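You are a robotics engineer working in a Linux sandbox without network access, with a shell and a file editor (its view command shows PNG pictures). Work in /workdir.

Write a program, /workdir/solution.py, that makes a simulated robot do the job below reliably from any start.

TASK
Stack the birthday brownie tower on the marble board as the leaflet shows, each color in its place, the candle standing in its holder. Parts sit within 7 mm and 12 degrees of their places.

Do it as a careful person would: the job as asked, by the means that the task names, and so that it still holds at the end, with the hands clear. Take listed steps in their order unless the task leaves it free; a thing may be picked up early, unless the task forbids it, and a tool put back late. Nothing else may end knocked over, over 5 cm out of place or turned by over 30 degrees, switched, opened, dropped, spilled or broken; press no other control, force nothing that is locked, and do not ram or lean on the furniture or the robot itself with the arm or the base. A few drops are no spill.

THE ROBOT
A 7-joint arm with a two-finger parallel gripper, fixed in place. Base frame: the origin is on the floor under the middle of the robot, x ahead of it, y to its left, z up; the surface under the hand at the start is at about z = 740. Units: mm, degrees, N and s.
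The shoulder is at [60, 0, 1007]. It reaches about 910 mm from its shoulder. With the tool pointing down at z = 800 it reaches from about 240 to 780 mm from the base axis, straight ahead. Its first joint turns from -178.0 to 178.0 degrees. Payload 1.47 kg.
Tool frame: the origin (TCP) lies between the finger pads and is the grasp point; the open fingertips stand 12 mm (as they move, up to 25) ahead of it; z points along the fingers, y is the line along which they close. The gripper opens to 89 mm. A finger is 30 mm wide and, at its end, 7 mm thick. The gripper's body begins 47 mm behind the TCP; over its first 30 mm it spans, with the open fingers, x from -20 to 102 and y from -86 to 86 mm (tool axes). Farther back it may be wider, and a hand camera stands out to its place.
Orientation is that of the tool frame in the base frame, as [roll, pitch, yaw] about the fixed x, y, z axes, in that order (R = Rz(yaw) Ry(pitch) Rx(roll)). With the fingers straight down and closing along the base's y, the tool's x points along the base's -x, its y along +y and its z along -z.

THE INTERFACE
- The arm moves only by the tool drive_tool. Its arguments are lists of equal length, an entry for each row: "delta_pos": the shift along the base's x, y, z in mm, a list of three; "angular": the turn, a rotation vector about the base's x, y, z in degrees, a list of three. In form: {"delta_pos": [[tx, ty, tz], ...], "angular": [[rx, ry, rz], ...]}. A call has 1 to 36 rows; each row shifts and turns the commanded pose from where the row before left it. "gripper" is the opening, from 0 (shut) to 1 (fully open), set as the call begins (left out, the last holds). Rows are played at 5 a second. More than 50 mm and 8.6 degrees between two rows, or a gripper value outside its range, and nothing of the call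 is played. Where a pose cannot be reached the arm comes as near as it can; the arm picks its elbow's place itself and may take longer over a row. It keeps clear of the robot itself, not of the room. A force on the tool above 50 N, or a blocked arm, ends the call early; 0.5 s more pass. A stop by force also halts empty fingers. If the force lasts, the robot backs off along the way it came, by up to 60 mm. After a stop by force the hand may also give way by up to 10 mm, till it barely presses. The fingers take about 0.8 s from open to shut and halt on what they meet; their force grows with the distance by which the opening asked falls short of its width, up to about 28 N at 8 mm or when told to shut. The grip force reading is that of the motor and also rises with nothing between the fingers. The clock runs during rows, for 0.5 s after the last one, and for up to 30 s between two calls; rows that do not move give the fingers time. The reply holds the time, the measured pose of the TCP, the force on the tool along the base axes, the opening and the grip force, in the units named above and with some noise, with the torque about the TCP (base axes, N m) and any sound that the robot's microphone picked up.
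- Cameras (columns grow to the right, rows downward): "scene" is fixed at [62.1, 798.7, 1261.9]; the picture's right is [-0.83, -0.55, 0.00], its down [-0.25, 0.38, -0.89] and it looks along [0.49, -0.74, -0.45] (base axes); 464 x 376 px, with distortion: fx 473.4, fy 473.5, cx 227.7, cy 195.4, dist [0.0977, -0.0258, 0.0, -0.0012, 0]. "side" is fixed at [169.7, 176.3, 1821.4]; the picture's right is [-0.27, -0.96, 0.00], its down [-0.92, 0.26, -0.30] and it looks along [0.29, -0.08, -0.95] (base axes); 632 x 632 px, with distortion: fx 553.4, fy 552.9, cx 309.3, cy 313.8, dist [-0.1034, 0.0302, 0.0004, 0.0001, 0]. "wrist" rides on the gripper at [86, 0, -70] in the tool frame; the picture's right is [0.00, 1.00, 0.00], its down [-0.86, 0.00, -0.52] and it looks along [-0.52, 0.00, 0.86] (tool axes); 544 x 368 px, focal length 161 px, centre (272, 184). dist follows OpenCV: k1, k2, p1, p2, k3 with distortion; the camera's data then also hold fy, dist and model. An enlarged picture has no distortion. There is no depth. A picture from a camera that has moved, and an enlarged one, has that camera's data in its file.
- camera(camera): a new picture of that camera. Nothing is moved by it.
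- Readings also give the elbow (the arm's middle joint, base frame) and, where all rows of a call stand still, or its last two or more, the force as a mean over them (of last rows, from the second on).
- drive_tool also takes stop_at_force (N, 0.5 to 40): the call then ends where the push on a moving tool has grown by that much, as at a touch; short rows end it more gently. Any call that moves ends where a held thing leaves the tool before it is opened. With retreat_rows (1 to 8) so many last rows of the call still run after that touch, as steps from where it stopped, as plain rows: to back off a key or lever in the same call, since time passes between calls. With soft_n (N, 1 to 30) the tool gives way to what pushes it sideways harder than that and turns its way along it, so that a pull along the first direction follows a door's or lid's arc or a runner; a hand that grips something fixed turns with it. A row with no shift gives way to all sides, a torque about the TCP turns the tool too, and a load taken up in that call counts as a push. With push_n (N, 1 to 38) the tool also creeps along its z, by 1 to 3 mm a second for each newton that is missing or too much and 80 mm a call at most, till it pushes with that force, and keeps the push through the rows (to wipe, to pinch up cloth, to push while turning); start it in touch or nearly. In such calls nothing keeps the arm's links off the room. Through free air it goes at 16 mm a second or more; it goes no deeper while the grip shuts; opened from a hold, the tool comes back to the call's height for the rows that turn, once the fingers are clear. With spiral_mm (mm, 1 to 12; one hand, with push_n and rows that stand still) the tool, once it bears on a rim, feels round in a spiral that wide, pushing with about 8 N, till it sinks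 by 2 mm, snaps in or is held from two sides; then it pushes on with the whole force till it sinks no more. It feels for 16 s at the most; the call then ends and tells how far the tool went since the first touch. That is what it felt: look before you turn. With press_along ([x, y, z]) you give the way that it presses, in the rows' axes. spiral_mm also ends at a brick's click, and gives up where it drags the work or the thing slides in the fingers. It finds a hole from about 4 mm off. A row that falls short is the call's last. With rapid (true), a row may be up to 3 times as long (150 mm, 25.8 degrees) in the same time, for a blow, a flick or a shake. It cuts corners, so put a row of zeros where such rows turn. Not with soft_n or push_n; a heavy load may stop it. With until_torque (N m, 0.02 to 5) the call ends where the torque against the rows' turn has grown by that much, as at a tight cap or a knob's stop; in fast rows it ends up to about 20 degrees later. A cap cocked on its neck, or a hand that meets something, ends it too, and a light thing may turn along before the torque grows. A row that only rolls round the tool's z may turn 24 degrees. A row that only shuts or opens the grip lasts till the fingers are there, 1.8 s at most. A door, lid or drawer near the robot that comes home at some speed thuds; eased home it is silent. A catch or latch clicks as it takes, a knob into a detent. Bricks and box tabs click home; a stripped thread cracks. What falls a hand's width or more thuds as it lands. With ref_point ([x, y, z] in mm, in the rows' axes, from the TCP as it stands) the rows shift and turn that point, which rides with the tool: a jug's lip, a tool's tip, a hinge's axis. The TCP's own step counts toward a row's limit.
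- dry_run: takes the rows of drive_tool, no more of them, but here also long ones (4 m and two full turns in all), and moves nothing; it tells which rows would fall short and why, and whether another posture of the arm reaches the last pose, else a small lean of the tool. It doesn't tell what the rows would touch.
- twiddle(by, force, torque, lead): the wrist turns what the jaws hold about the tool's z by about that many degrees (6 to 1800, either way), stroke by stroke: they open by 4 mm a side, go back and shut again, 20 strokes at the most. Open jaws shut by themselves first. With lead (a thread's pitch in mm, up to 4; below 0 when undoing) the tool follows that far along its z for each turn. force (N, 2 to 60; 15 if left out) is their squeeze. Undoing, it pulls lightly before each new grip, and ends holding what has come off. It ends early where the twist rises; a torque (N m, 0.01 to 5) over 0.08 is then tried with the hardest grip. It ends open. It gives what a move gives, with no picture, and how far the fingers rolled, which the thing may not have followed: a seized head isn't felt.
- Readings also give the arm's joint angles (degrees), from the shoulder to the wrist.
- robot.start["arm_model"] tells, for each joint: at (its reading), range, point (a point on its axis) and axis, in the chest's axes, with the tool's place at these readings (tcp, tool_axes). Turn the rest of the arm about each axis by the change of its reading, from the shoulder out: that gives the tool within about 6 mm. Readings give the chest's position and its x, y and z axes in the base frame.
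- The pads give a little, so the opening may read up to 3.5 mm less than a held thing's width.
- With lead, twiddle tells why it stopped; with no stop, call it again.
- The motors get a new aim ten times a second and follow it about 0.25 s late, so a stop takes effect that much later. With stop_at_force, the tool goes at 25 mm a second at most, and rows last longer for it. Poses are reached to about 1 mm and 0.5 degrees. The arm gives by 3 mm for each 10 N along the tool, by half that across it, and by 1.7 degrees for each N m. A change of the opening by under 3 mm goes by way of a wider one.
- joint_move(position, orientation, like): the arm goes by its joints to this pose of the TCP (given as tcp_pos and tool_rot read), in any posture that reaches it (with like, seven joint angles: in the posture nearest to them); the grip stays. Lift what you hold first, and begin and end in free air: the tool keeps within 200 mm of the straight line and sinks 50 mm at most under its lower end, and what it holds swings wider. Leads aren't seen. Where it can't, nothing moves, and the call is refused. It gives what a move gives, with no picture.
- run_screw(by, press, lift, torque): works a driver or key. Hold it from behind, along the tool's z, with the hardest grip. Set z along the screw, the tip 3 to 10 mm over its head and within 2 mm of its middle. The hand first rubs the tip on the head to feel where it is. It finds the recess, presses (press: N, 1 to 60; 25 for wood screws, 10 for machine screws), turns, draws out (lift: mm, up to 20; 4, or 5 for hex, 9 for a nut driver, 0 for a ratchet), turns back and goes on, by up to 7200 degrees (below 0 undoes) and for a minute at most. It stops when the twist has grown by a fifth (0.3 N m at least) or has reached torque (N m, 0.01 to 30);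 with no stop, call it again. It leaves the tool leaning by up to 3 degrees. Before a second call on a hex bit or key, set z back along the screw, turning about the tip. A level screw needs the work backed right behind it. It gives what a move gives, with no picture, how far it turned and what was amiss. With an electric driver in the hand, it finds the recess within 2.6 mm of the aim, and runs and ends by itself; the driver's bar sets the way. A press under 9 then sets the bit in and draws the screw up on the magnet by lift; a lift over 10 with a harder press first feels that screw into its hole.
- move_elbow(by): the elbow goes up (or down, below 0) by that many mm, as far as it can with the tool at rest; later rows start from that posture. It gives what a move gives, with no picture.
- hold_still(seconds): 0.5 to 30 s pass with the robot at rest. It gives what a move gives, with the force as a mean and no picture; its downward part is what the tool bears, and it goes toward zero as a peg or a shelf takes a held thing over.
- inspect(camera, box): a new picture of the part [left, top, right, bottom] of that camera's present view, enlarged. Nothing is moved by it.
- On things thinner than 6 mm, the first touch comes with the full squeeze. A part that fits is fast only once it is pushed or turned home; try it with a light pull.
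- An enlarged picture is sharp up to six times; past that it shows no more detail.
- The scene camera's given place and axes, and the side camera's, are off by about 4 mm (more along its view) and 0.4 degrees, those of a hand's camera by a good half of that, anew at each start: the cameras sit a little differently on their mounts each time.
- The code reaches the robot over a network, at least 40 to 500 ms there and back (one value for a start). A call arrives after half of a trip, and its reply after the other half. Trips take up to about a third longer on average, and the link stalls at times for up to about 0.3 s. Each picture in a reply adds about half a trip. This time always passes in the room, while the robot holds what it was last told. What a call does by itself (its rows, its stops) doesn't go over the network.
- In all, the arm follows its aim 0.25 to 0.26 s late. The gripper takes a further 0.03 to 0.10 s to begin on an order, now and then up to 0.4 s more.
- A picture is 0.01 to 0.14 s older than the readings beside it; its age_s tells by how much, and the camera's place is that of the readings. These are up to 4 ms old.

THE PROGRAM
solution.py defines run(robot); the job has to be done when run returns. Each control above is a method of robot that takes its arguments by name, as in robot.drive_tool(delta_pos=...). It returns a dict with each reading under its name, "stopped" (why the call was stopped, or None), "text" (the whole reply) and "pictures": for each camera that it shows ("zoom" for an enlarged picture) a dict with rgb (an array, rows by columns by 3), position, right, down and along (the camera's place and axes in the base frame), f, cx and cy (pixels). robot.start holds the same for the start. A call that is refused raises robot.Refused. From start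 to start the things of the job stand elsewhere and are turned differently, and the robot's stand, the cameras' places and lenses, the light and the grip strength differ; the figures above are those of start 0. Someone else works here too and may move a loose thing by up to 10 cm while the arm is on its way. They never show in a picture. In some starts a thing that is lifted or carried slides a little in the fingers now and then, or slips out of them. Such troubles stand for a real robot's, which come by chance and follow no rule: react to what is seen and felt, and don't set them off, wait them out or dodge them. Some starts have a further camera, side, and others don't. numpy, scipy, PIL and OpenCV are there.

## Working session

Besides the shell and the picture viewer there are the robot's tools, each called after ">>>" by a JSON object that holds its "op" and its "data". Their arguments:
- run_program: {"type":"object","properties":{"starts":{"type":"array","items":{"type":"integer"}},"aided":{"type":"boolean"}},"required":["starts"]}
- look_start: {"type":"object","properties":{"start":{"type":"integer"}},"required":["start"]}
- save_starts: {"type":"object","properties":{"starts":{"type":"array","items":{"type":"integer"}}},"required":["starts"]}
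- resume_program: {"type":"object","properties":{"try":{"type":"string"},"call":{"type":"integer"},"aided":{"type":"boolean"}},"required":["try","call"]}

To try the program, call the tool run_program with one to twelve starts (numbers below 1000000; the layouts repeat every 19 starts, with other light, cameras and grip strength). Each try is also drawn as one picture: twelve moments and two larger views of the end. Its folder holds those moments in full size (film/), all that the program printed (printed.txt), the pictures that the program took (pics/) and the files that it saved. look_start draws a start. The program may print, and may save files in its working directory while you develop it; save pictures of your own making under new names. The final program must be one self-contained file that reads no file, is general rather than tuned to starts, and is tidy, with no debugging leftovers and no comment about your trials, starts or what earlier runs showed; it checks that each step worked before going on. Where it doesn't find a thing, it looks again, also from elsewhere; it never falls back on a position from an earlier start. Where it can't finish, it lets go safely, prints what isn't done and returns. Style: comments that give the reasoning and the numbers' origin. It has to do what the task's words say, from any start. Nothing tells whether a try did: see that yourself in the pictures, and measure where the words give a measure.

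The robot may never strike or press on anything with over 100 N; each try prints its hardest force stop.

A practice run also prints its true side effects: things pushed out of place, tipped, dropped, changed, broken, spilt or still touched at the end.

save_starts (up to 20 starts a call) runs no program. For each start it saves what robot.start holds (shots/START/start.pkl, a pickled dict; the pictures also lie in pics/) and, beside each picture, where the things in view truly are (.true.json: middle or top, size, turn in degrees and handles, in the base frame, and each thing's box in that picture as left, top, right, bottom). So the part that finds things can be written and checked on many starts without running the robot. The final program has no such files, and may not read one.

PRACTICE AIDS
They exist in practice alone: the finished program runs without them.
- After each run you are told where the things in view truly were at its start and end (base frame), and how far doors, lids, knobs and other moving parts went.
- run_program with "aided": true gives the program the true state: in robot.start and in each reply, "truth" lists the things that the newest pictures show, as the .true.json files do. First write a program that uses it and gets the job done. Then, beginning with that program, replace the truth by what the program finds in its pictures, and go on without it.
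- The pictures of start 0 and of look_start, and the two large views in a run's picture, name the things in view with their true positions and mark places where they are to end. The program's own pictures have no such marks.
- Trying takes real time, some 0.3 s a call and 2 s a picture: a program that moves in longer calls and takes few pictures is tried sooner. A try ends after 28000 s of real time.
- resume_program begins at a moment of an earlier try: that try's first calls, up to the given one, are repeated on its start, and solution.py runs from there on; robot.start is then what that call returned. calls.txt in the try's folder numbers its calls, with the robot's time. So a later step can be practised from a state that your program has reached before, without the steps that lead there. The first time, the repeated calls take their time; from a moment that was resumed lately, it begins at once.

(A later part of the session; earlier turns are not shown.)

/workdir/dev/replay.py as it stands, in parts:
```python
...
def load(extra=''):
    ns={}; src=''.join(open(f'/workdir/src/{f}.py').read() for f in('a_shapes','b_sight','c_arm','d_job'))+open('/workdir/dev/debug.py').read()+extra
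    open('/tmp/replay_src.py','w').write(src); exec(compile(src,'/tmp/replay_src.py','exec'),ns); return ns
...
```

```bash
cd /workdir && sed -n 330,741p src/d_job.py
```

```text
    def stances(self, body):
        """Yields (cost, yaw, tilt, slant) for the ways to take a body so that a turn about the line
        of closing, by its slant, will stand it upright. Pins are best taken at a tilt of 25: the
        wrist camera then looks past the fingers straight down, and the arm reaches 100 mm further."""
        pin, up = body.kind in PINS, body.axes[:, 2]
        if pin and abs(up[2]) > 0.95:
            yaws = range(-90, 91, 15)
        elif pin:
            yaws = [bearing(up), bearing(-up)]
        else:
            levelest = min(abs(body.axes[2, :2]))
            yaws = [bearing(np.cross(axis, Z) * sign) for axis in body.axes.T[:2] for sign in (1, -1)
                    if abs(axis[2]) < levelest + 0.15]
        best, tilts = (25, (25, 33, 41, 10, 0, -10, -20, -30)) if pin else (0, (0, 15, 30, -15, -30))
        for yaw, tilt in itertools.product(yaws, tilts):
            slant = np.degrees(np.arctan2(up @ heading(yaw), up[2]))
            upright = wrap(tilt + slant)
            # The others can be turned step by step, but the candle has to get there in one go.
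            if body.kind != "candle" or -35 < upright < 95:
                awkward = abs(tilt - best) + 2 * abs(upright - best) + abs(upright - np.clip(upright, *self.TILTS))
                yield (awkward + abs(yaw - bearing(body.centre)) / 8 + abs(yaw - self.arm.aim[3]) / 15
                       + 30 * (abs(yaw) > 135)), yaw, tilt, slant

    def grasps(self, body, shallow):
        """Yields the options for taking a body."""
        for cost, yaw, tilt, slant in self.stances(body):
            if body.kind in SQUARES:
                # In a crowd the fingers open less, reach less deep, or take the square off its middle.
                grips = [(0, self.DEEP, 58), (8, self.DEEP, 52)] * (not shallow) + [(60, self.SHALLOW, 52), (70, self.SHALLOW, 48)]
                ways = [(extra + 3 * abs(aside), self.grip_pose(body.centre + Z * HIGH / 2 + heading(yaw) * aside,
                                                               depth + abs(tilt) / 4, yaw, tilt, SIDE), opening)
                        for extra, depth, opening in grips for aside in (0, 8, -8, 15, -15)]
            else:
                # The holder is taken by its tube, just clear of the flange; the candle so high that the
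                # fingers will stay clear of the holder. For a lying one the fingers go down to the floor.
                level, depth, width = (9.5, 6, 13) if body.kind == "holder" else (6, 8, 7)
                if body.lean > 75:
                    level, width = (1, 21) if body.kind == "holder" else (12, 7)
                    depth, slant = body.along(level)[2] - min(points[:, 2].min() for _, points in body.parts()), 0
                pose = self.grip_pose(body.along(level), depth, yaw, tilt, width, slant)
                ways = [(0, pose, 34), (15, pose, width + 9)]
            for extra, pose, opening in ways:
                yield Option(cost + extra + apart(body.centre, self.board.centre) / 30, pose, self.hover(body, pose), opening, body)

    def hover(self, body, pose):
        """The pose above a grasp at which the fingertips are well clear of the thing."""
        return raised(pose, body.top + 44 - pose[2])

    def best_grasp(self, bodies, shallow):
        option = self.cheapest([option for body in bodies for option in self.grasps(body, shallow)], 6)
        if option is None:
            raise Mishap(f"no room or reach to take the {bodies[0].kind}")
        return option

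    def fetch(self, bodies, shallow=False):
        """Takes the handiest of these things, looking at it and its neighbours once more just before."""
        arm = self.arm
        bodies = list(dict.fromkeys(self.uppermost(body) for body in bodies))
        for body in [body for body in bodies if not body.sure]:
            self.examine(body)
        self.unwind()
        option = self.best_grasp(bodies, shallow)
        body = option.body
        self.travel(option.above, option.opening)
        view = arm.look(body.centre, 50 if body.kind in PINS else 75)
        if not self.refit(body, [view], rise=body.kind in SQUARES and not shallow):
            body.sure = False
            raise Mishap(f"the {body.kind} is no longer where it was")
        for other in self.others(body):
            if other.kind in SQUARES and apart(other.centre, body.centre) < 80 and apart(other.centre, self.board.centre) > 100:
                self.refit(other, [view], noise=1.5)
        _, pose, above, opening, _ = self.best_grasp([body], shallow)
        self.travel(above, opening, rest=0)
        if arm.move(raised(pose, 4), pose, step=[5, 2], feel=3):
            if arm.position[2] > pose[2] + 3:
                body.sure = False
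                raise Mishap(f"the fingers met something on their way down to the {body.kind}")
            arm.move(raised(arm.aim, 1))
        # Asking for 6 mm less than a square's width holds it without crushing it.
        arm.grip(0 if body.kind in PINS else SIDE - 6)
        if not self.holds(body.kind):
            body.sure = False
            width = arm.width
            arm.grip(opening)
            raise Mishap(f"the fingers closed to {width:.0f} mm on the {body.kind}")
        self.things.remove(body)
        self.load = Body(body.kind, arm.axes.T @ (body.centre - arm.position), arm.axes.T @ body.axes)
        # The pads centre the thing and turn it square to themselves.
        self.load.centre[1] = 0
        up = self.load.axes[:, 2] * [1, 0, 1]
        self.load.axes = turn(Y * np.degrees(np.arctan2(up[0], up[2])))
        if body.kind in PINS:
            arm.move(raised(arm.aim, 24), step=6, rest=0)   # straight up, out of its hole

    def holds(self, kind):
        low, high = {"holder": (9, 24), "candle": (3.5, 9)}.get(kind, (38.5, 47))
        return low < self.arm.width < high

    def measure_load(self, view, noise=0.0):
        """Brings the load's place in the hand up to date. Between the pads it can only shift
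        along them, most readily downwards, and turn about the line of closing."""
        arm = self.arm
        if not self.holds(self.load.kind):
            raise Mishap(f"the {self.load.kind} is no longer in the hand")
        ahead, across = heading(arm.aim[3]), arm.axes[:, 1]
        freedoms = [np.r_[ahead * 2, 0, 0, 0], np.r_[Z * -4, 0, 0, 0], np.r_[0, 0, 0, across * 4]]
        expected = self.carried()
        found = fit([expected], [view], self.things, freedoms, margin=25, stiffness=0.004)
        if found.match > 0.5 and np.linalg.norm(found.centre - expected.centre) > noise:
            self.load = Body(found.kind, arm.axes.T @ (found.centre - arm.position), arm.axes.T @ found.axes)
        return found

    def upright_tilt(self):
        """The tool's tilt at which the load stands upright."""
        up = self.load.axes[:, 2]
        return np.degrees(np.arctan2(up[0], -up[2]))

    def holding_at(self, point, level, yaw, tilt):
        """The pose that puts the point at this level on the load's axis at that place."""
        return np.r_[point - attitude(yaw, tilt) @ self.load.along(level), yaw, tilt]

    def line_up(self, point, level, within):
        """Brings the point at this level on the load's axis to that place; left to itself the arm
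        ends up to 2.5 mm off. It heeds no change under 1 mm, so each correction goes by way of a
        pose 3 mm higher."""
        arm = self.arm
        for gain in (1, 0.8, 0.6, 0.5, 0.5, 0.5, 0.5, 0.5):
            error = point - self.carried().along(level)
            if np.hypot(*error[:2]) < within and abs(error[2]) < 2:
                return
            pose = arm.aim + np.r_[gain * error, 0, 0]
            arm.move(raised(pose, 3), pose, step=3)

    def let_go(self, opening):
        """Opens, rises clear of the thing, and returns it as it now stands in the room."""
        arm = self.arm
        body = self.carried()
        arm.grip(opening)
        self.load = None
        self.things.append(body)
        arm.move(self.hover(body, arm.aim), step=15)
        return body

    # ------------------------------------------------------------ the squares

    def slot(self, index):
        kind, forward, left, layer = PLAN[index]
        return Body(kind, self.board.centre + self.board.axes @ [forward * PITCH, left * PITCH, 9 + HIGH * (layer + 0.5)],
                    self.board.axes)

    def occupant(self, slot):
        for thing in self.all_of(slot.kind):
            if thing.sure and thing.lean < 6 and apart(thing.centre, slot.centre) < 14 and abs(thing.top - slot.top) < 6:
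                return thing
        return None

    def built(self):
        return [square for square in (self.occupant(self.slot(index)) for index in range(len(PLAN))) if square]

    @staticmethod
    def misfit(square, slot):
        """How far a square is off, as a share of the 7 mm and 12 degrees allowed."""
        return max(apart(square.centre, slot.centre) / 7, abs(wrap(square.yaw - slot.yaw, 90)) / 12)

    def placing(self, goal, height, tilt):
        """The best option for setting the load down at the goal, or None. A finger's rib is 14 mm
        thick and the gaps are 15 mm, so with a neighbour on both of its axes the square is set
        down 3 mm away from one of them, which leaves the fingers room to open."""
        if gap([goal.moved(Z * 4).box], [thing.box for thing in self.things]) < 1:
            return None
        options = []
        for quarter, aside in itertools.product(range(-2, 3), (0, 3, -3, 4.5, -4.5)):
            yaw = wrap(goal.yaw, 90) + 90 * quarter
            place = goal.moved(heading(yaw + 90) * aside)
            pose = self.holding_at(place.centre, 0, yaw, tilt)
            cost = 20 * abs(aside) + abs(yaw - self.arm.aim[3]) / 10 + abs(yaw) * (0.05 + abs(tilt) / 50)
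            if abs(yaw) < 150:
                options.append(Option(cost, pose, raised(pose, height), SIDE + 5, place))
        return self.cheapest(options, 12)

    def lower(self, height):
        """Lowers the load by about this much, till it rests. The last 11 mm, by which it may have
        slid in the fingers, go at 10 mm a second."""
        arm = self.arm
        goal = raised(arm.aim, -height)
        arm.move(raised(goal, min(11, height)), raised(goal, -8), step=[5, 2], feel=2.5, rest=0)
        if arm.position[2] > goal[2] + 11:
            arm.move(raised(arm.aim, 15))
            raise Mishap(f"the {self.load.kind} met something above its place")

    def set_down(self, option):
        """Carries the load over its place, checks it and the board there, and sets it down."""
        arm, centre, (yaw, tilt) = self.arm, option.body.centre, option.pose[3:]
        height = option.above[2] - option.pose[2]
        self.travel(option.above)
        if height > HIGH:
            view = arm.look(self.carried().centre, 110)
            load = self.measure_load(view, noise=4)
            if self.on_board(load) and not self.board_stays([view], load):
                raise Mishap("the board is no longer where it was")
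            height -= 7
            arm.move(self.holding_at(centre + Z * height, 0, yaw, tilt), step=3)
        self.line_up(centre + Z * height, 0, 1.0)
        self.lower(height)
        body = self.let_go(option.opening)
        if body.kind in SQUARES and body.lean < 15:
            body.become(Body(body.kind, [*body.centre[:2], centre[2]], turn(Z * yaw)))
            body.sure = self.refit(body, [arm.look(body.centre, 55)])
        if not body.sure:
            self.examine(body)

    def park(self):
        """Sets the load down on the roomiest bare place, turned as far towards upright as the hand
        can tilt. A square that then still leans on its edge settles on the nearest face."""
        tilt = np.clip(self.upright_tilt(), *self.TILTS)
        hanging = self.carried(np.r_[0, 0, 0, 0, tilt])
        height = hanging.centre[2] - min(points[:, 2].min() for _, points in hanging.parts())
        boxes = [thing.box for thing in self.things]
        for spot in sorted(self.bare, key=lambda spot: apart(spot.centre, self.board.centre) / 3 - min(gap([spot.box], boxes), 100))[:12]:
            option = self.placing(spot.moved(Z * (height - HIGH / 2)), 35, tilt)
            if option:
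                return self.set_down(option)
        raise Mishap("no free place to set the load down")

    def fill(self, index):
        """Brings a square to this place of the plan, or trues up the one that is there."""
        slot = self.slot(index)
        square = self.occupant(slot)
        height = HIGH + 12
        if square and not self.load:
            self.trued[index] += 1
            self.fetch([square], shallow=True)
            height = 4
        elif not self.load:
            loose = [thing for thing in self.others(*self.built()) if thing.kind in SQUARES]
            # A square that has come to lie on the board has to go first, whatever its colour.
            choices = list(filter(self.on_board, loose)) or [thing for thing in loose if thing.kind == slot.kind]
            if not choices:
                raise Mishap(f"no {slot.kind} square is to be seen")
            self.fetch(choices)
        # A square that needs the hand to lean far is set down elsewhere first, to be taken anew.
        tilt = self.upright_tilt()
        ready = self.load.kind == slot.kind and abs(tilt) < 20 and self.carried(np.r_[0, 0, 0, 0, tilt]).lean < 5
        option = ready and self.placing(slot, height, tilt)
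        if option:
            self.set_down(option)
        else:
            self.park()

    def check_tower(self):
        """Looks straight down on the tower, since setting one thing down may nudge another."""
        self.unwind()
        self.travel(self.arm.facing(self.board.along(9 + HIGH), 0, 22, 250))
        view = self.look(self.board.along(9 + HIGH), 110)
        for square in self.built():
            if not self.refit(square, [view], noise=0.5):
                square.sure = False
                raise Mishap(f"a {square.kind} square of the tower is out of place")

    # ------------------------------------------------------------ holder and candle

    SINK = {"holder": 15.0, "candle": 12.0}     # the peg's length, and the depth of the holder's bore

    def socket(self, kind):
        """What a pin goes into."""
        return self.all_of("iced" if kind == "holder" else "holder")[0]

    def planted(self, pin):
        socket = self.socket(pin.kind)
        seat = socket.mouth - Z * self.SINK[pin.kind]
        foot = pin.along(-pin.half[2])
        return pin.sure and pin.lean < 10 and apart(foot, seat) < 4 and abs(foot[2] - seat[2]) < 4

    def plant(self, kind):
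        """Sets the holder's peg in the iced square, or the candle in the holder."""
        arm, socket = self.arm, self.socket(kind)
        if not self.load:
            if not self.all_of(kind):
                raise Mishap(f"the {kind} is not to be seen")
            self.fetch(self.all_of(kind))
        option = self.load.kind == kind and self.planting(socket)
        if not option:
            return self.park()
        yaw, foot = option.pose[3], -self.load.half[2]
        # After two misses, the aim is varied by about the play between pin and hole.
        for nudge in [(0, 0), (0, 0), (0.7, 0), (-0.7, 0), (0, 0.7), (0, -0.7), (0.8, 0.8), (-0.8, -0.8)]:
            # From 25 mm short of it, the fingers don't hide the hole, which a miss may have shifted.
            self.travel(self.holding_at(socket.mouth + Z * 14 - heading(yaw) * 25, foot, yaw, self.upright_tilt()))
            self.find_hole(socket)
            self.measure_pin(socket)
            mouth = socket.mouth + [*nudge, 0]
            arm.move(self.holding_at(mouth + Z * 9, foot, yaw, self.upright_tilt()), step=10)
            self.measure_pin(socket)
            self.line_up(mouth + Z * 3, foot, 0.45)
            # 6 N let the pin's bevel guide it in, and are still gentle on the cake.
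            arm.move(raised(arm.aim, -self.SINK[kind] - 8), step=1, feel=6, rest=0)
            sunk = mouth[2] - self.carried().along(foot)[2]
            if sunk > self.SINK[kind] / 2:
                return self.examine(self.let_go(arm.width + 10))
            arm.move(raised(arm.aim, sunk + 14), step=5, rest=0)
        raise Mishap(f"the {kind} does not go into the {socket.kind}")

    def planting(self, socket):
        """The best option for putting the load into the socket, or None. With the line of closing
        towards the scene camera, that camera sees just the shifts and turns that the pads leave free."""
        sideways = bearing(socket.centre - self.arm.robot.start["pictures"]["scene"]["position"]) + 90
        tilt, options = self.upright_tilt(), []
        for half_turn, off in itertools.product((0, 180), (0, 20, -20)):
            yaw = wrap(sideways + half_turn + off)
            pose = self.holding_at(socket.mouth - Z * self.SINK[self.load.kind], -self.load.half[2], yaw, tilt)
            options.append(Option(abs(off) + abs(yaw) / 2, pose, raised(pose, 30), self.arm.width + 10, socket))
        return self.cheapest(options, 3) if -35 < tilt < (95 if self.load.kind == "candle" else 65) else None

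    def find_hole(self, socket):
        """Brings the socket's place up to date: by its outline, then more finely by its dark hole."""
        view = self.look(socket.mouth, 32)
        if not self.refit(socket, [view]):
            socket.sure = False
            raise Mishap(f"the {socket.kind} is no longer where it was")
        hole = fit([Body("hole", socket.mouth)], [view], [], SLIDE, margin=6)
        if hole.match > 0.7:
            socket.centre = socket.centre + hole.centre - socket.mouth

    def measure_pin(self, socket):
        """The wrist camera looks along a held pin, so the scene camera measures it better. That
        camera's place is known only to a few mm, so its view is first shifted till it shows the
        socket where the wrist camera found it."""
        side = self.arm.look((self.carried().centre + socket.centre) / 2, 65, "scene")
        shifts = [np.r_[axis * 4, 0, 0, 0] for axis in side.axes[:2]]
        guesses = [socket.moved(side.axes[:2].T @ shift) for shift in ((0, 0), (10, 10), (10, -10), (-10, 10), (-10, -10))]
        for guesses in (guesses, [socket]):     # roughly, then finely
            found = fit(guesses, [side], self.others(socket), shifts, margin=30)
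            side.position = side.position - (found.centre - socket.centre)
        if found.match < 0.6 or self.measure_load(side).match < 0.5:
            if self.measure_load(self.arm.look(self.carried().centre, 35)).match < 0.5:
                raise Mishap(f"the {self.load.kind} can't be made out in the hand")

    # ------------------------------------------------------------ the whole

    def undone(self):
        """What is not yet as the leaflet shows it, in the leaflet's order: (name, stage, step)."""
        steps = []
        for index, (kind, forward, left, layer) in enumerate(PLAN):
            square = self.board and self.occupant(self.slot(index))
            # While a square is free to be trued up, 0.7 of what is allowed leaves 2 mm for the measurement's error.
            free = square and self.uppermost(square) is square and self.trued[index] < 3
            if not square or self.misfit(square, self.slot(index)) > (0.7 if free else 1.0):
                steps.append((f"{kind} square at ({forward}, {left}) of layer {layer + 1}", layer, partial(self.fill, index)))
        for stage, kind in enumerate(PINS, 3):
            if steps or not any(self.planted(pin) for pin in self.all_of(kind)):
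                steps.append((kind, stage, partial(self.plant, kind)))
        return steps

    def withdraw(self):
        """After a mishap: finds out whether the load is still held, and rises clear."""
        arm = self.arm
        arm.take_aim(arm.aim[3])
        if self.load and not self.holds(self.load.kind):
            self.load = None
        with suppress(Mishap):      # a stretched arm may not get all the way up
            arm.move(raised(arm.aim, 40), step=20)
        self.go_home()

    def work(self):
        """Does the first step that isn't done, again and again. The tower is looked over between
        its stages, and the whole table after each mishap."""
        calibrated = surveyed = False
        checked = mishaps = 0
        for _ in range(70):     # it takes 22 rounds when all goes well
            try:
                if not surveyed:
                    if mishaps:
                        self.withdraw()
                    else:
                        self.arm.unfold()
                    if not calibrated:
                        self.locate_board()
                        self.calibrate()
                        calibrated = True
                    self.survey()
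                    surveyed = True
                _, stage, step = (self.undone() + [("", 5, None)])[0]
                if stage != checked and self.built():
                    self.check_tower()
                    checked = stage
                elif step:
                    step()
                else:
                    return
            except (Mishap, self.arm.robot.Refused) as mishap:
                print("Looking again:", mishap)
                mishaps += 1
                if mishaps > 12:
                    return
                surveyed, checked = False, None

    def retire(self):
        """Sets down what the hand may still hold, and takes the hand out of the way."""
        for _ in range(3):
            with suppress(Mishap, self.arm.robot.Refused):
                self.withdraw()
                if not self.load:
                    return
                self.park()


def run(robot):
    job = Job(robot)
    job.work()
    job.retire()
    left = [name for name, *_ in job.undone()]
    print("Not done: " + "; ".join(left) if left else "The tower stands, with holder and candle.")
```

```bash
cd /workdir && cat dev/debug.py dev/short.py dev/drop.py dev/flip.py dev/off2.py dev/replay.py dev/ed.py dev/pics.py; ls runs | tail -30
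```

```text
# ================= development harness (not part of the final program)
import pickle as _pk, time as _time, traceback as _tb, sys as _sys, zlib as _zl
_LOG = []
_REC = []
_CAP = 650
_TRUTH = {'t': [], 'time': 0}
_NAME = {'fudge brownie': 'fudge', 'blondie': 'blondie', 'red velvet square': 'red', 'iced square': 'iced', 'marble board': 'board', 'candle holder': 'holder'}
def _log(*a):
    _LOG.append(f"[{len(_REC)} t={_TRUTH['time']:.0f}] " + ' '.join(str(np.round(x, 2).tolist()) if isinstance(x, (np.ndarray, float, np.floating)) else str(x) for x in a))
class _Recorder:
    def __init__(s, robot):
        s._r = robot; s.start = robot.start; s.Refused = robot.Refused
    def __getattr__(s, name):
        def call(**kw):
            if len(_REC) > _CAP: raise SystemExit('call cap')
            r = getattr(s._r, name)(**kw)
            if name in ('joint_move', 'move_elbow') or len(kw.get('delta_pos', [])) > 7 and name == 'drive_tool': _log('   j', name, np.round(r['tcp_pos']).astype(int).tolist(), np.round(r['tool_rot']).astype(int).tolist(), np.round(r['joint angles']).astype(int).tolist())
            if r.get('stopped') and 'as was asked' not in r['stopped']: _log('   STOP', r['stopped'])
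            _REC.append((name, kw, {**r, 'pictures': {c: {k: v for k, v in p.items() if k != 'rgb'} for c, p in r.get('pictures', {}).items()}}))
            if r.get('would fall short'): _log('   dry', r['text'][:260].replace('\n', ' '))
            if r.get('truth') and r.get('pictures'): _TRUTH['t'] = r['truth']
            if 't' in r: _TRUTH['time'] = r['t']
            return r
        return call
_fit = fit
def fit(guesses, views, others, freedoms, *a, **k):
    b = _fit(guesses, views, others, freedoms, *a, **k)
    T = [t for t in _TRUTH['t'] if _NAME.get(t['name']) == b.kind]
    e = ''
    if T:
        t = min(T, key=lambda t: np.linalg.norm(b.centre - t['centre']))
        e = f"err {np.round(b.centre - t['centre'], 1).tolist()} {wrap(b.yaw - t['yaw'], 90):.1f} tilt {t['tilt']}"
    _log('   fit', _sys._getframe(1).f_code.co_name, b.kind, np.round(b.centre, 1), f'yaw {b.yaw:.1f} lean {b.lean:.1f} m {b.match:.2f} s {b.seen:.2f} d {np.round(b.centre - guesses[0].centre, 1).tolist()}', e)
    return b
def _trace(name):
    f = getattr(Job, name)
    def g(self, *a, **k):
        _log(name, *[x.kind if isinstance(x, Body) else x for x in a if not isinstance(x, list)])
        try:
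            r = f(self, *a, **k)
        except Mishap as m:
            _log('!!', name, m); raise
        if name in ('fetch', 'lower', 'line_up'): _log('  ->', self.arm.position, self.arm.aim, 'w', self.arm.width, 'load', self.load.centre, self.upright_tilt())
        if name == 'calibrate': _log('  ->', self.arm.lens, self.board.centre, self.board.yaw, self.arm.white)
        return r
    setattr(Job, name, g)
for _n in ('calibrate', 'survey', 'examine', 'fetch', 'fill', 'park', 'lower', 'check_tower', 'plant', 'line_up', 'let_go', 'withdraw', 'go_home', 'locate_board'): _trace(_n)
def _score(T):
    b = [t for t in T if t['name'] == 'marble board'][0]; R = turn(Z * wrap(b['yaw'], 90)); out = []
    for k, f, l, layer in PLAN + [('holder', 0, 0, PLAN[-1][3] + 0.5)]:
        p = np.array(b['centre']) + R @ [f * PITCH, l * PITCH, 9 + HIGH * (layer + 0.5)]
        c = [t for t in T if _NAME.get(t['name']) == k]
        if not c: out.append('?'); continue
        t = min(c, key=lambda t: np.linalg.norm(p - t['centre'])); a = abs(wrap(t['yaw'] - b['yaw'], 90)) * (k != 'holder')
        out.append(f"{np.linalg.norm(p - t['centre']):.1f}" + (f'/{a:.0f}deg' if a > 4 else '') + (f"/tilt{t['tilt']}" if t['tilt'] > 3 else ''))
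    print('off:', ' '.join(out))
_run = run
def run(robot):
    t0 = _time.process_time(); _LOG.clear(); _REC.clear()
    try:
        rr = _Recorder(robot); _run(rr)
        if robot.start.get('truth') and type(robot).__name__ != 'Replay': _score(robot.camera(camera='scene')['truth'])
    except BaseException:
        _log(_tb.format_exc()); print(_tb.format_exc()[-700:])
    finally:
        open('trace.txt', 'w').write('\n'.join(_LOG) + '\n')
        if type(robot).__name__ != 'Replay': _pk.dump((robot.start, _REC), open('rec.pkl', 'wb'))
        print(f"calls {len(_REC)} t {_TRUTH['time']:.0f} cpu {_time.process_time() - t0:.0f}")

PLAN[:] = [(k, a, b, l - 1) for k, a, b, l in PLAN[9:]]
def _missing(self):
    kit = ["holder", "candle", "stand"] + ["fudge"] * 7 + ["blondie"] * 4 + ["red"] * 2 + ["iced"]
    for thing in self.things + [self.load] * bool(self.load):
        if thing.kind in kit: kit.remove(thing.kind)
    return kit
Job.missing = _missing
_CAP = 250

# dev only: let go in mid-carry. _DROPS[layout] = [(kind, nth carry of that kind, share of the way, extra height, extra tilt)]
_LAY = {(584,2):0,(587,-4):1,(653,7):2,(618,16):3,(607,6):4,(573,8):5,(582,0):6,(607,-2):7,(642,9):8,(598,14):9,(575,-4):10,(582,2):11,(629,18):12,(629,12):13,(578,-6):14,(618,20):15,(585,-5):16,(596,8):17,(570,14):18}
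_todo = []; _count = collections.Counter()
_fetch = Job.fetch
def _f(self, *a, **k):
    _fetch(self, *a, **k)
    kind = self.load.kind; _count[kind] += 1
    for d in _todo:
        if d[0] == kind and d[1] == _count[kind]:
            arm = self.arm; here = arm.aim.copy(); goal = here.copy()
            goal[:2] += (self.board.centre[:2] + d[5] - here[:2]) * d[2] if len(d) > 5 else (self.board.centre[:2] - here[:2]) * d[2]
            goal[4] += d[4]; goal[2] = self.table + 60
            while self.clearance(goal, arm.width) < 14: goal[2] += 4
            goal[2] += d[3]
            self.travel(goal, rest=0); w = arm.width
            arm.grip(w + 10); arm.grip(0 if kind in PINS else SIDE - 6)
            _log('## DROP', kind, arm.position)
            raise Mishap('test drop')
Job.fetch = _f
_run2 = run
def run(robot):
    b = [t for t in robot.start['truth'] if t['name'] == 'marble board'][0]['centre']
    _todo[:] = _DROPS.get(_LAY[min(_LAY, key=lambda k: apart(k, b))], []); _count.clear()
    _run2(robot)
_CAP = 700

# dev only: tumble squares to collect face pictures
def _work(self):
    self.arm.unfold(); self.locate_board(); self.calibrate(); self.survey()
    _log('bare', [np.round(s.centre[:2]).astype(int).tolist() for s in self.bare])
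    for kind in ('fudge', 'blondie', 'red'):
        try:
            done = [t for t in self.all_of(kind) if not getattr(t, 'old', 0)]
            self.fetch(done); self.park()
            b = self.things[-1]; self.examine(b)
            b.axes = b.axes * [1, -1, -1]
            for _ in range(3):
                self.fetch([b]); self.park(); b = self.things[-1]
                if b.lean < 10: break
            self.examine(b)
        except Mishap as m:
            print(m); self.withdraw(); self.survey()
Job.work = _work
_CAP = 500
"""offline: run(RUN, upto) replays the recorded run with the sources saved in that run, capturing views by call number"""
import sys,pickle,numpy as np; sys.path.insert(0,'/workdir/dev')
from replay import Replay
import os
def capture(run):
    src=open(f'/workdir/runs/{run}/solution.py').read(); ns={}
    exec(compile(src,'x','exec'),ns)
    V={}; J=[]; F=[]
    look=ns['Arm'].look
    def l(self,*a,**k):
        v=look(self,*a,**k); V[len(ns['_REC'])]=v; return v
    ns['Arm'].look=l
    init=ns['Job'].__init__
    def i(self,r): init(self,r); J.append(self)
    ns['Job'].__init__=i
    f0=ns['fit']
    import copy
    def f(g,v,o,fr,*a,**k):
        b=f0(g,v,o,fr,*a,**k); F.append(dict(call=len(ns['_REC']),who=sys._getframe(1).f_code.co_name,g=copy.deepcopy(g),v=v,o=copy.deepcopy(o),fr=fr,k=k,b=copy.deepcopy(b))); return b
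    ns['fit']=f
    d=os.getcwd(); os.chdir('/tmp'); ns['run'](Replay(run)); os.chdir(d)
    return ns,J[0],V,F
PAL={'brown':(120,60,0),'yellow':(255,220,0),'red':(255,0,0),'white':(255,255,255),'pink':(255,100,220),'blue':(0,60,255)}
def classes(v):
    im=np.full(v.rgb.shape,70,np.uint8)
    for k,c in PAL.items(): im[v.colour(k)>0]=c
    return im
"""python3 dev/replay.py RUN : replays the recorded replies against the present sources (trace in /tmp/trace.txt)"""
import sys,pickle,os
def load(extra=''):
    ns={}; src=''.join(open(f'/workdir/src/{f}.py').read() for f in('a_shapes','b_sight','c_arm','d_job'))+open('/workdir/dev/debug.py').read()+extra
    open('/tmp/replay_src.py','w').write(src); exec(compile(src,'/tmp/replay_src.py','exec'),ns); return ns
def record(run):
    import glob,numpy as np; from PIL import Image
    start,rec=pickle.load(open(f'/workdir/runs/{run}/rec.pkl','rb'))
    F=iter(sorted(f for f in glob.glob(f'/workdir/runs/{run}/pics/*.png') if not os.path.basename(f).startswith('000_')))
    for n,k,r in rec:
        for p in r['pictures'].values(): p['rgb']=np.array(Image.open(next(F)).convert('RGB'))
    return start,rec
class Replay:
    replay=True
    class Refused(Exception): pass
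    def __init__(s,run): s.start,s.rec=record(run); s.i=0
    def __getattr__(s,name):
        def call(**kw):
            if name=='dry_run' and (s.i>=len(s.rec) or s.rec[s.i][0]!=name): return {}
            while name!='dry_run' and s.i<len(s.rec) and s.rec[s.i][0]=='dry_run': s.i+=1
            if s.i>=len(s.rec) or s.rec[s.i][0]!=name: raise SystemExit(f'diverged at {s.i}: {name}')
            s.i+=1; return s.rec[s.i-1][2]
        return call
if __name__=='__main__':
    os.chdir('/tmp'); load()['run'](Replay(sys.argv[1]))
class Ed:
    def __init__(s,f): s.f=f'/workdir/src/{f}.py' if '/' not in f else f; s.s=open(s.f).read()
    def r(s,a,b):
        assert s.s.count(a)==1,(s.s.count(a),a); s.s=s.s.replace(a,b); return s
    def span(s,a,b,new):
        assert s.s.count(a)==1,(s.s.count(a),a); i=s.s.index(a); j=s.s.index(b,i+1) if b else len(s.s); s.s=s.s[:i]+new+s.s[j:]; return s
    def w(s): open(s.f,'w').write(s.s)
"""python3 dev/pics.py RUN from to [cols] [W]: montage of the pictures taken in those calls -> /tmp/m.png"""
import sys,pickle; sys.path.insert(0,'/workdir/dev')
from mont import mont
from replay import record
s,rec=record(sys.argv[1]); a,b=int(sys.argv[2]),int(sys.argv[3])
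P=[(i+1,list(r['pictures'].values())[0]['rgb']) for i,(n,k,r) in enumerate(rec) if r.get('pictures') and a<=i+1<=b]
mont([p for _,p in P],'/tmp/m.png',int(sys.argv[4]) if len(sys.argv)>4 else 3,int(sys.argv[5]) if len(sys.argv)>5 else 480,[i for i,_ in P])
008_start29
009_start0
009_start14
010_start0
010_start14
011_start0
012_start1
012_start4
013_start1
013_start2
013_start4
014_start17
014_start9
015_start1
016_start17
016_start22
017_start11
017_start14
017_start15
018_start100
018_start101
018_start102
018_start103
018_start104
018_start105
019_start114
019_start115
019_start117
020_start120
020_start126
```

```bash
cd /workdir && cat > /tmp/bm.py <<'E'
import pickle,numpy as np
start,rec=pickle.load(open('runs/020_start120/rec.pkl','rb'))
last=None
for i,(n,k,r) in enumerate(rec):
    if 195<=i<=232:
        b=[t for t in (r.get('truth') or []) if t['name']=='marble board']
        print(i+1,n,r.get('t'),r.get('tcp_pos'),r.get('tool_rot'),r.get('contact_force'),b and (b[0]['centre'],b[0]['yaw']), r.get('stopped'), 'sound' in r.get('text','') and r['text'][-100:])
E
python3 /tmp/bm.py | cut -c1-230; ls runs/020_start120; cat runs/020_start120/printed.txt | head -30
```

```text
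196 dry_run None None None None ([516.0, 1.0, 749.0], -100.0) None False
197 drive_tool 276.5 [482.5, -212.8, 816.5] [179.9, 0.1, 14.0] [-0.3, 0.2, -1.0] ([516.0, 1.0, 749.0], -100.0) None False
198 drive_tool 279.1 [482.7, -213.0, 782.1] [179.9, 0.1, 14.0] [0.7, 0.0, 1.1] ([516.0, 1.0, 749.0], -100.0) None False
199 drive_tool 280.7 [482.7, -212.9, 782.3] [179.9, 0.1, 14.0] [-0.4, 0.2, 0.3] ([516.0, 1.0, 749.0], -100.0) None False
200 dry_run None None None None ([516.0, 1.0, 749.0], -100.0) None False
201 drive_tool 285.2 [469.0, 148.5, 813.4] [179.9, 0.2, -99.9] [0.2, 0.5, 0.0] ([516.0, 1.0, 749.0], -100.0) None False
202 inspect None None None None ([516.0, 1.0, 749.0], -100.0) None False
203 drive_tool 286.9 [468.5, 148.0, 807.3] [179.9, 0.2, -99.9] [-0.3, 1.0, -0.8] ([516.0, 1.0, 749.0], -100.0) None False
204 drive_tool 288.4 [470.5, 150.7, 805.5] [179.9, 0.2, -99.9] [-0.4, 0.6, 0.0] ([516.0, 1.0, 749.0], -100.0) None False
205 drive_tool 291.3 [470.7, 150.7, 778.5] [179.9, 0.2, -99.9] [-0.5, -0.1, 0.4] ([516.0, 1.0, 749.0], -100.0) stopped in row 12: the force on the tool changed by as much as was asked; the commanded pose now lies on the row's line
206 drive_tool 292.3 [470.7, 150.7, 778.5] [179.9, 0.2, -99.9] [0.8, 0.1, 0.2] ([516.0, 1.0, 749.0], -100.0) None False
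207 drive_tool 293.9 [470.6, 150.8, 811.3] [179.9, 0.2, -99.9] [-0.7, -0.3, 0.1] ([516.0, 1.0, 749.0], -100.0) None False
208 inspect None None None None ([516.0, 1.0, 749.0], -100.0) None False
209 dry_run None None None None ([516.0, 1.0, 749.0], -100.0) None False
210 drive_tool 297.0 [479.9, 134.5, 858.9] [179.9, 15.2, -57.3] [-0.1, 0.4, 0.8] ([516.0, 1.0, 749.0], -100.0) None False
211 inspect None None None None ([516.0, 1.0, 749.0], -100.0) None False
212 dry_run None None None None ([516.0, 1.0, 749.0], -100.0) None False
213 drive_tool 300.5 [459.0, 145.7, 859.2] [-180.0, 0.2, 17.8] [-0.8, -1.1, 0.6] ([516.0, 1.0, 749.0], -100.0) None False
214 inspect None None None None ([516.0, 1.0, 749.0], -100.0) None False
215 dry_run None None None None ([516.0, 1.0, 749.0], -100.0) None False
216 drive_tool 304.1 [468.7, 164.5, 858.6] [179.9, 14.9, 92.9] [-0.2, 0.2, 0.3] ([516.0, 1.0, 749.0], -100.0) None False
217 inspect None None None None ([516.0, 1.0, 749.0], -100.0) None False
218 dry_run None None None None ([516.0, 1.0, 749.0], -100.0) None False
219 drive_tool 306.7 [470.1, 150.6, 812.2] [-180.0, 30.3, 80.2] [0.4, 0.4, 0.8] ([516.0, 1.0, 749.0], -100.0) None False
220 inspect None None None None ([516.0, 1.0, 749.0], -100.0) None False
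221 hold_still 307.9 [470.2, 150.6, 812.3] [-180.0, 30.2, 80.2] [0.3, 0.2, 0.4] ([516.0, 1.0, 749.0], -100.0) None False
222 drive_tool 309.2 [469.8, 151.5, 852.0] [-180.0, 30.2, 80.2] [0.9, 0.4, -0.3] ([516.0, 1.0, 749.0], -100.0) None False
223 drive_tool 313.2 [429.9, -0.5, 1019.3] [-179.8, -0.1, -0.2] [0.0, 0.6, 0.7] ([516.0, 1.0, 749.0], -100.0) None False
224 joint_move 314.0 [430.0, -0.5, 1020.2] [-179.8, -0.1, -0.2] [0.1, 0.1, 0.4] ([516.0, 1.0, 749.0], -100.0) None False
225 drive_tool 316.8 [523.0, -259.3, 986.7] [179.8, -30.9, 0.2] [0.8, 0.3, 1.0] ([516.0, 1.0, 749.0], -100.0) None False
226 inspect None None None None ([516.0, 1.0, 749.0], -100.0) None False
227 drive_tool 319.4 [522.2, 1.1, 985.8] [179.8, -30.9, 0.2] [0.1, 0.2, -1.2] ([516.0, 1.0, 749.0], -100.0) None False
228 inspect None None None None ([516.0, 1.0, 749.0], -100.0) None False
229 drive_tool 322.1 [523.5, 260.6, 985.7] [179.8, -30.9, 0.2] [0.1, -0.7, 0.3] ([516.0, 1.0, 749.0], -100.0) None False
230 inspect None None None None ([516.0, 1.0, 749.0], -100.0) None False
231 drive_tool 324.8 [522.7, 0.8, 987.2] [179.8, -30.9, 0.2] [0.0, 0.6, 0.1] ([516.0, 1.0, 749.0], -100.0) None False
232 inspect None None None None ([516.0, 1.0, 749.0], -100.0) None False
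233 hold_still 327.0 [522.8, 0.9, 987.2] [179.8, -30.9, 0.2] [-0.5, 0.0, 0.0] ([516.0, 1.0, 749.0], -100.0) None False
calls.txt
film
film.png
pics
printed.txt
rec.pkl
solution.py
trace.txt
the red is no longer where it was
Not done: fudge square at (0, 0) of layer 1; blondie square at (1, 0) of layer 1; blondie square at (-1, 0) of layer 1; blondie square at (0, 1) of layer 1; blondie square at (0, -1) of layer 1; fudge square at (1, 1) of layer 1; fudge square at (1, -1) of layer 1; fudge square at (-1, 1) of layer 1; fudge square at (-1, -1) of layer 1; fudge square at (0.5, 0.5) of layer 2; red square at (0.5, -0.5) of layer 2; fudge square at (-0.5, -0.5) of layer 2; red square at (-0.5, 0.5) of layer 2; iced square at (0, 0) of layer 3; holder; candle
off: 221.5/tilt180 241.8/tilt180 200.2/tilt180 163.4/tilt180 228.4/22deg 142.5/tilt180 199.9/21deg 225.2/tilt180 252.4/21deg 186.7/tilt180 199.7 262.2/21deg 126.7 243.8/33deg 294.9
calls 236 t 331 cpu 7
```

```bash
cd /workdir && cat > /tmp/bm.py <<'E'
import pickle,numpy as np,sys,glob
for run in sorted(glob.glob('runs/*/rec.pkl')):
    start,rec=pickle.load(open(run,'rb'))
    last=None
    for i,(n,k,r) in enumerate([('start',{},start)]+rec):
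        b=[t for t in (r.get('truth') or []) if t['name']=='marble board']
        if b:
            c=np.array(b[0]['centre'][:2]+[b[0]['yaw']],float)
            if last is not None and np.abs(c-last).max()>1.5: print(run,i,n,r.get('t'),last,c,r.get('tcp_pos'))
            last=c
E
python3 /tmp/bm.py | cut -c1-230; head -30 runs/020_start120/trace.txt | cut -c1-200
```

```text
runs/020_start120/rec.pkl 36 drive_tool 59.0 [ 582.    0. -100.] [ 555.    0. -100.] [680.4, 149.4, 812.8]
runs/020_start120/rec.pkl 37 inspect None [ 555.    0. -100.] [ 529.    1. -100.] None
runs/020_start120/rec.pkl 38 dry_run None [ 529.    1. -100.] [ 516.    1. -100.] None
[0 t=0]    j joint_move [430, 0, 1020] [180, 0, 0] [0, -21, 0, 129, 0, 72, 0]
[1 t=4] locate_board
[1 t=4]    j drive_tool [522, 0, 986] [-180, -31, 0] [0, -20, 0, 147, 0, 22, 0]
[3 t=6]    fit find_board board [582.4, 1.7, 749.0] yaw -9.9 lean 0.0 m 0.99 s 0.97 d [0.4, -0.3, 0.0] err [0.4, 1.7, 0.0] 0.1 tilt 0
[4 t=6]    fit locate_board board [582.7, 1.5, 749.0] yaw -9.8 lean 0.0 m 0.99 s 0.97 d [0.2, -0.2, 0.0] err [0.7, 1.5, 0.0] 0.2 tilt 0
[4 t=6] calibrate
[4 t=6]    j drive_tool [568, 86, 890] [180, -30, -80] [-11, 22, 37, 109, -45, 70, 126]
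[6 t=10]    j drive_tool [579, 9, 916] [-180, 0, -60] [-40, 16, 44, 111, -14, 58, 71]
[8 t=12]    j drive_tool [548, 1, 912] [180, -10, 0] [-50, 1, 50, 129, -2, 40, 1]
[10 t=15]    j drive_tool [580, -5, 916] [-180, 0, 60] [-51, 21, 56, 110, -20, 60, -47]
[12 t=18]    j drive_tool [569, -83, 891] [180, -30, 80] [-78, 36, 66, 112, -3, 55, -94]
[14 t=21]   -> [84.93, 0.46, -68.94] [582.03, -0.34, 748.75] -10.13 {'wrist': array([193.15392, 190.10246, 173.54031], dtype=float32), 'scene': array([211.1742 , 208.61633, 193.31468], dtype=float32)}
[14 t=21] survey
[14 t=21] go_home
[14 t=21]    j drive_tool [431, 0, 1019] [180, 0, 0] [-140, 26, 146, 128, -15, 74, 13]
[15 t=24]    j joint_move [430, 0, 1020] [180, 0, 0] [0, -21, 0, 129, 0, 72, 0]
[16 t=28]    j drive_tool [523, -259, 986] [180, -31, 0] [-3, -5, -30, 129, 26, 32, -53]
[18 t=31]    j drive_tool [522, 0, 986] [180, -31, 0] [-4, -20, 4, 147, 3, 22, -2]
[20 t=33]    j drive_tool [522, 260, 987] [180, -31, 0] [-10, -6, 42, 129, -24, 32, 51]
[22 t=36]    fit board_stays board [582.6, -0.2, 748.8] yaw -10.4 lean 0.0 m 0.97 s 0.96 d [0.5, 0.2, 0.0] err [0.6, -0.2, -0.2] -0.4 tilt 0
[22 t=36]    fit find_leaflet leaflet [925.2, 113.3, 828.4] yaw 3.4 lean 30.0 m 0.84 s 0.12 d [39.6, 13.3, 0.0] 
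[22 t=36]    fit search stand [654.5, 258.4, 750.8] yaw 102.2 lean 0.0 m 0.48 s 0.64 d [0.5, 2.4, 0.0] 
[22 t=36]    fit search stand [654.5, 258.4, 750.8] yaw 102.2 lean 0.0 m 0.48 s 0.64 d [0.5, 2.4, 0.0] 
[22 t=36]    fit search stand [596.0, -362.9, 750.8] yaw 100.1 lean 0.0 m 0.59 s 0.47 d [8.0, -24.9, 0.0] 
[22 t=36]    fit search stand [596.0, -362.9, 750.8] yaw 100.1 lean 0.0 m 0.59 s 0.47 d [8.0, -24.9, 0.0] 
[22 t=36]    fit search stand [499.6, -288.0, 750.8] yaw 93.9 lean 0.0 m 0.48 s 0.61 d [4.6, -4.0, 0.0] 
[22 t=36]    fit search stand [499.6, -288.0, 750.8] yaw 93.9 lean 0.0 m 0.48 s 0.61 d [4.6, -4.0, 0.0] 
[22 t=36]    fit search stand [711.8, -237.0, 750.8] yaw 103.1 lean 0.0 m 0.78 s 0.52 d [0.8, 17.0, 0.0] 
[22 t=36]    fit search fudge [573.8, -264.2, 757.8] yaw 8.9 lean 0.0 m 0.94 s 0.60 d [0.8, -1.2, 0.0] err [-1.2, -0.2, -0.2] -2.1 tilt 0
[22 t=36]    fit search blondie [500.4, -281.6, 757.8] yaw 11.8 lean 0.0 m 0.96 s 0.66 d [5.4, -0.6, 0.0] err [-0.6, 1.4, -0.2] -0.2 tilt 0
```

```bash
cd /workdir && grep -n -A22 '^\[2[2-9] t=3[6-9]\] fetch\|^\[2[0-9] .*\] fetch' runs/020_start120/trace.txt | cut -c1-200 | head -50
```

```text
44:[22 t=36] fetch
45-[23 t=36]    j drive_tool [556, -194, 814] [-180, 0, 16] [-27, 23, 6, 113, -4, 44, -34]
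46-[25 t=43]    fit refit fudge [557.1, -193.2, 758.4] yaw 16.3 lean 0.0 m 0.99 s 0.98 d [0.5, -0.1, 0.6] err [0.1, -0.2, 0.4] -0.7 tilt 0
47-[25 t=43]    fit refit fudge [574.0, -264.8, 757.8] yaw 10.5 lean 0.0 m 0.98 s 0.90 d [0.2, -0.5, 0.0] err [-1.0, -0.8, -0.2] -0.5 tilt 0
48-[25 t=43]    fit refit red [483.3, -211.1, 757.8] yaw 15.0 lean 0.0 m 0.96 s 0.97 d [0.5, -0.6, 0.0] err [0.3, 0.9, -0.2] -0.0 tilt 0
49-[27 t=44]    j drive_tool [557, -194, 782] [-180, 0, 16] [-27, 27, 6, 113, -4, 40, -34]
50-[29 t=48]   -> [557.2, -193.6, 782.6] [557.06, -193.24, 782.39, 16.27, 0.0] w 41.9 load [0.01, 0.0, 24.21] -0.1
51-[29 t=48] park
52-[30 t=48]    j drive_tool [680, 150, 812] [-180, 0, -10] [8, 42, 7, 82, -5, 56, 26]
53-[32 t=52]    fit measure_load fudge [679.1, 149.9, 786.0] yaw 170.1 lean 0.8 m 0.98 s 0.85 d [-1.4, 0.3, -2.0] err [-0.9, -0.1, -2.0] 0.1 tilt 0
54-[33 t=54] line_up [680.0, 150.0, 781.35] 0 1.0
55-[33 t=54]   -> [680.8, 149.6, 805.3] [680.04, 149.99, 805.56, -10.13, -0.1] w 41.9 load [0.01, 0.0, 24.21] -0.1
56-[33 t=54] lower 28.0
57-[33 t=54]    j drive_tool [681, 149, 779] [-180, 0, -10] [9, 46, 6, 83, -6, 52, 27]
58-[34 t=56]   -> [680.7, 149.3, 778.7] [680.04, 149.99, 778.7, -10.13, -0.1] w 41.9 load [0.01, 0.0, 24.21] -0.1
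59-[34 t=56] let_go 47.0
60-[37 t=59]    fit refit fudge [679.6, 149.8, 753.4] yaw -10.2 lean 0.0 m 0.98 s 0.96 d [-1.1, 0.5, 0.0] err [-0.4, 0.8, -0.6] -0.2 tilt 0
61-[37 t=59] examine fudge
62-[38 t=59]    j drive_tool [689, 134, 859] [180, 15, -62] [6, 45, 2, 70, 13, 71, 65]
63-[41 t=62]    j drive_tool [669, 148, 860] [-180, 0, 12] [6, 37, 10, 84, -7, 60, 5]
64-[44 t=66]    j drive_tool [682, 167, 860] [-180, 15, 88] [9, 47, 17, 68, -27, 75, -57]
65-[46 t=70]    fit examine fudge [680.3, 149.4, 754.1] yaw -9.6 lean 1.8 m 0.97 s 0.97 d [0.6, -0.4, 0.8] err [0.3, 0.4, 0.1] 0.4 tilt 0
66-[46 t=70]    fit examine fudge [680.4, 149.4, 754.3] yaw -9.7 lean 0.0 m 0.97 s 0.96 d [0.2, -0.0, 0.2] err [0.4, 0.4, 0.3] 0.3 tilt 0
```

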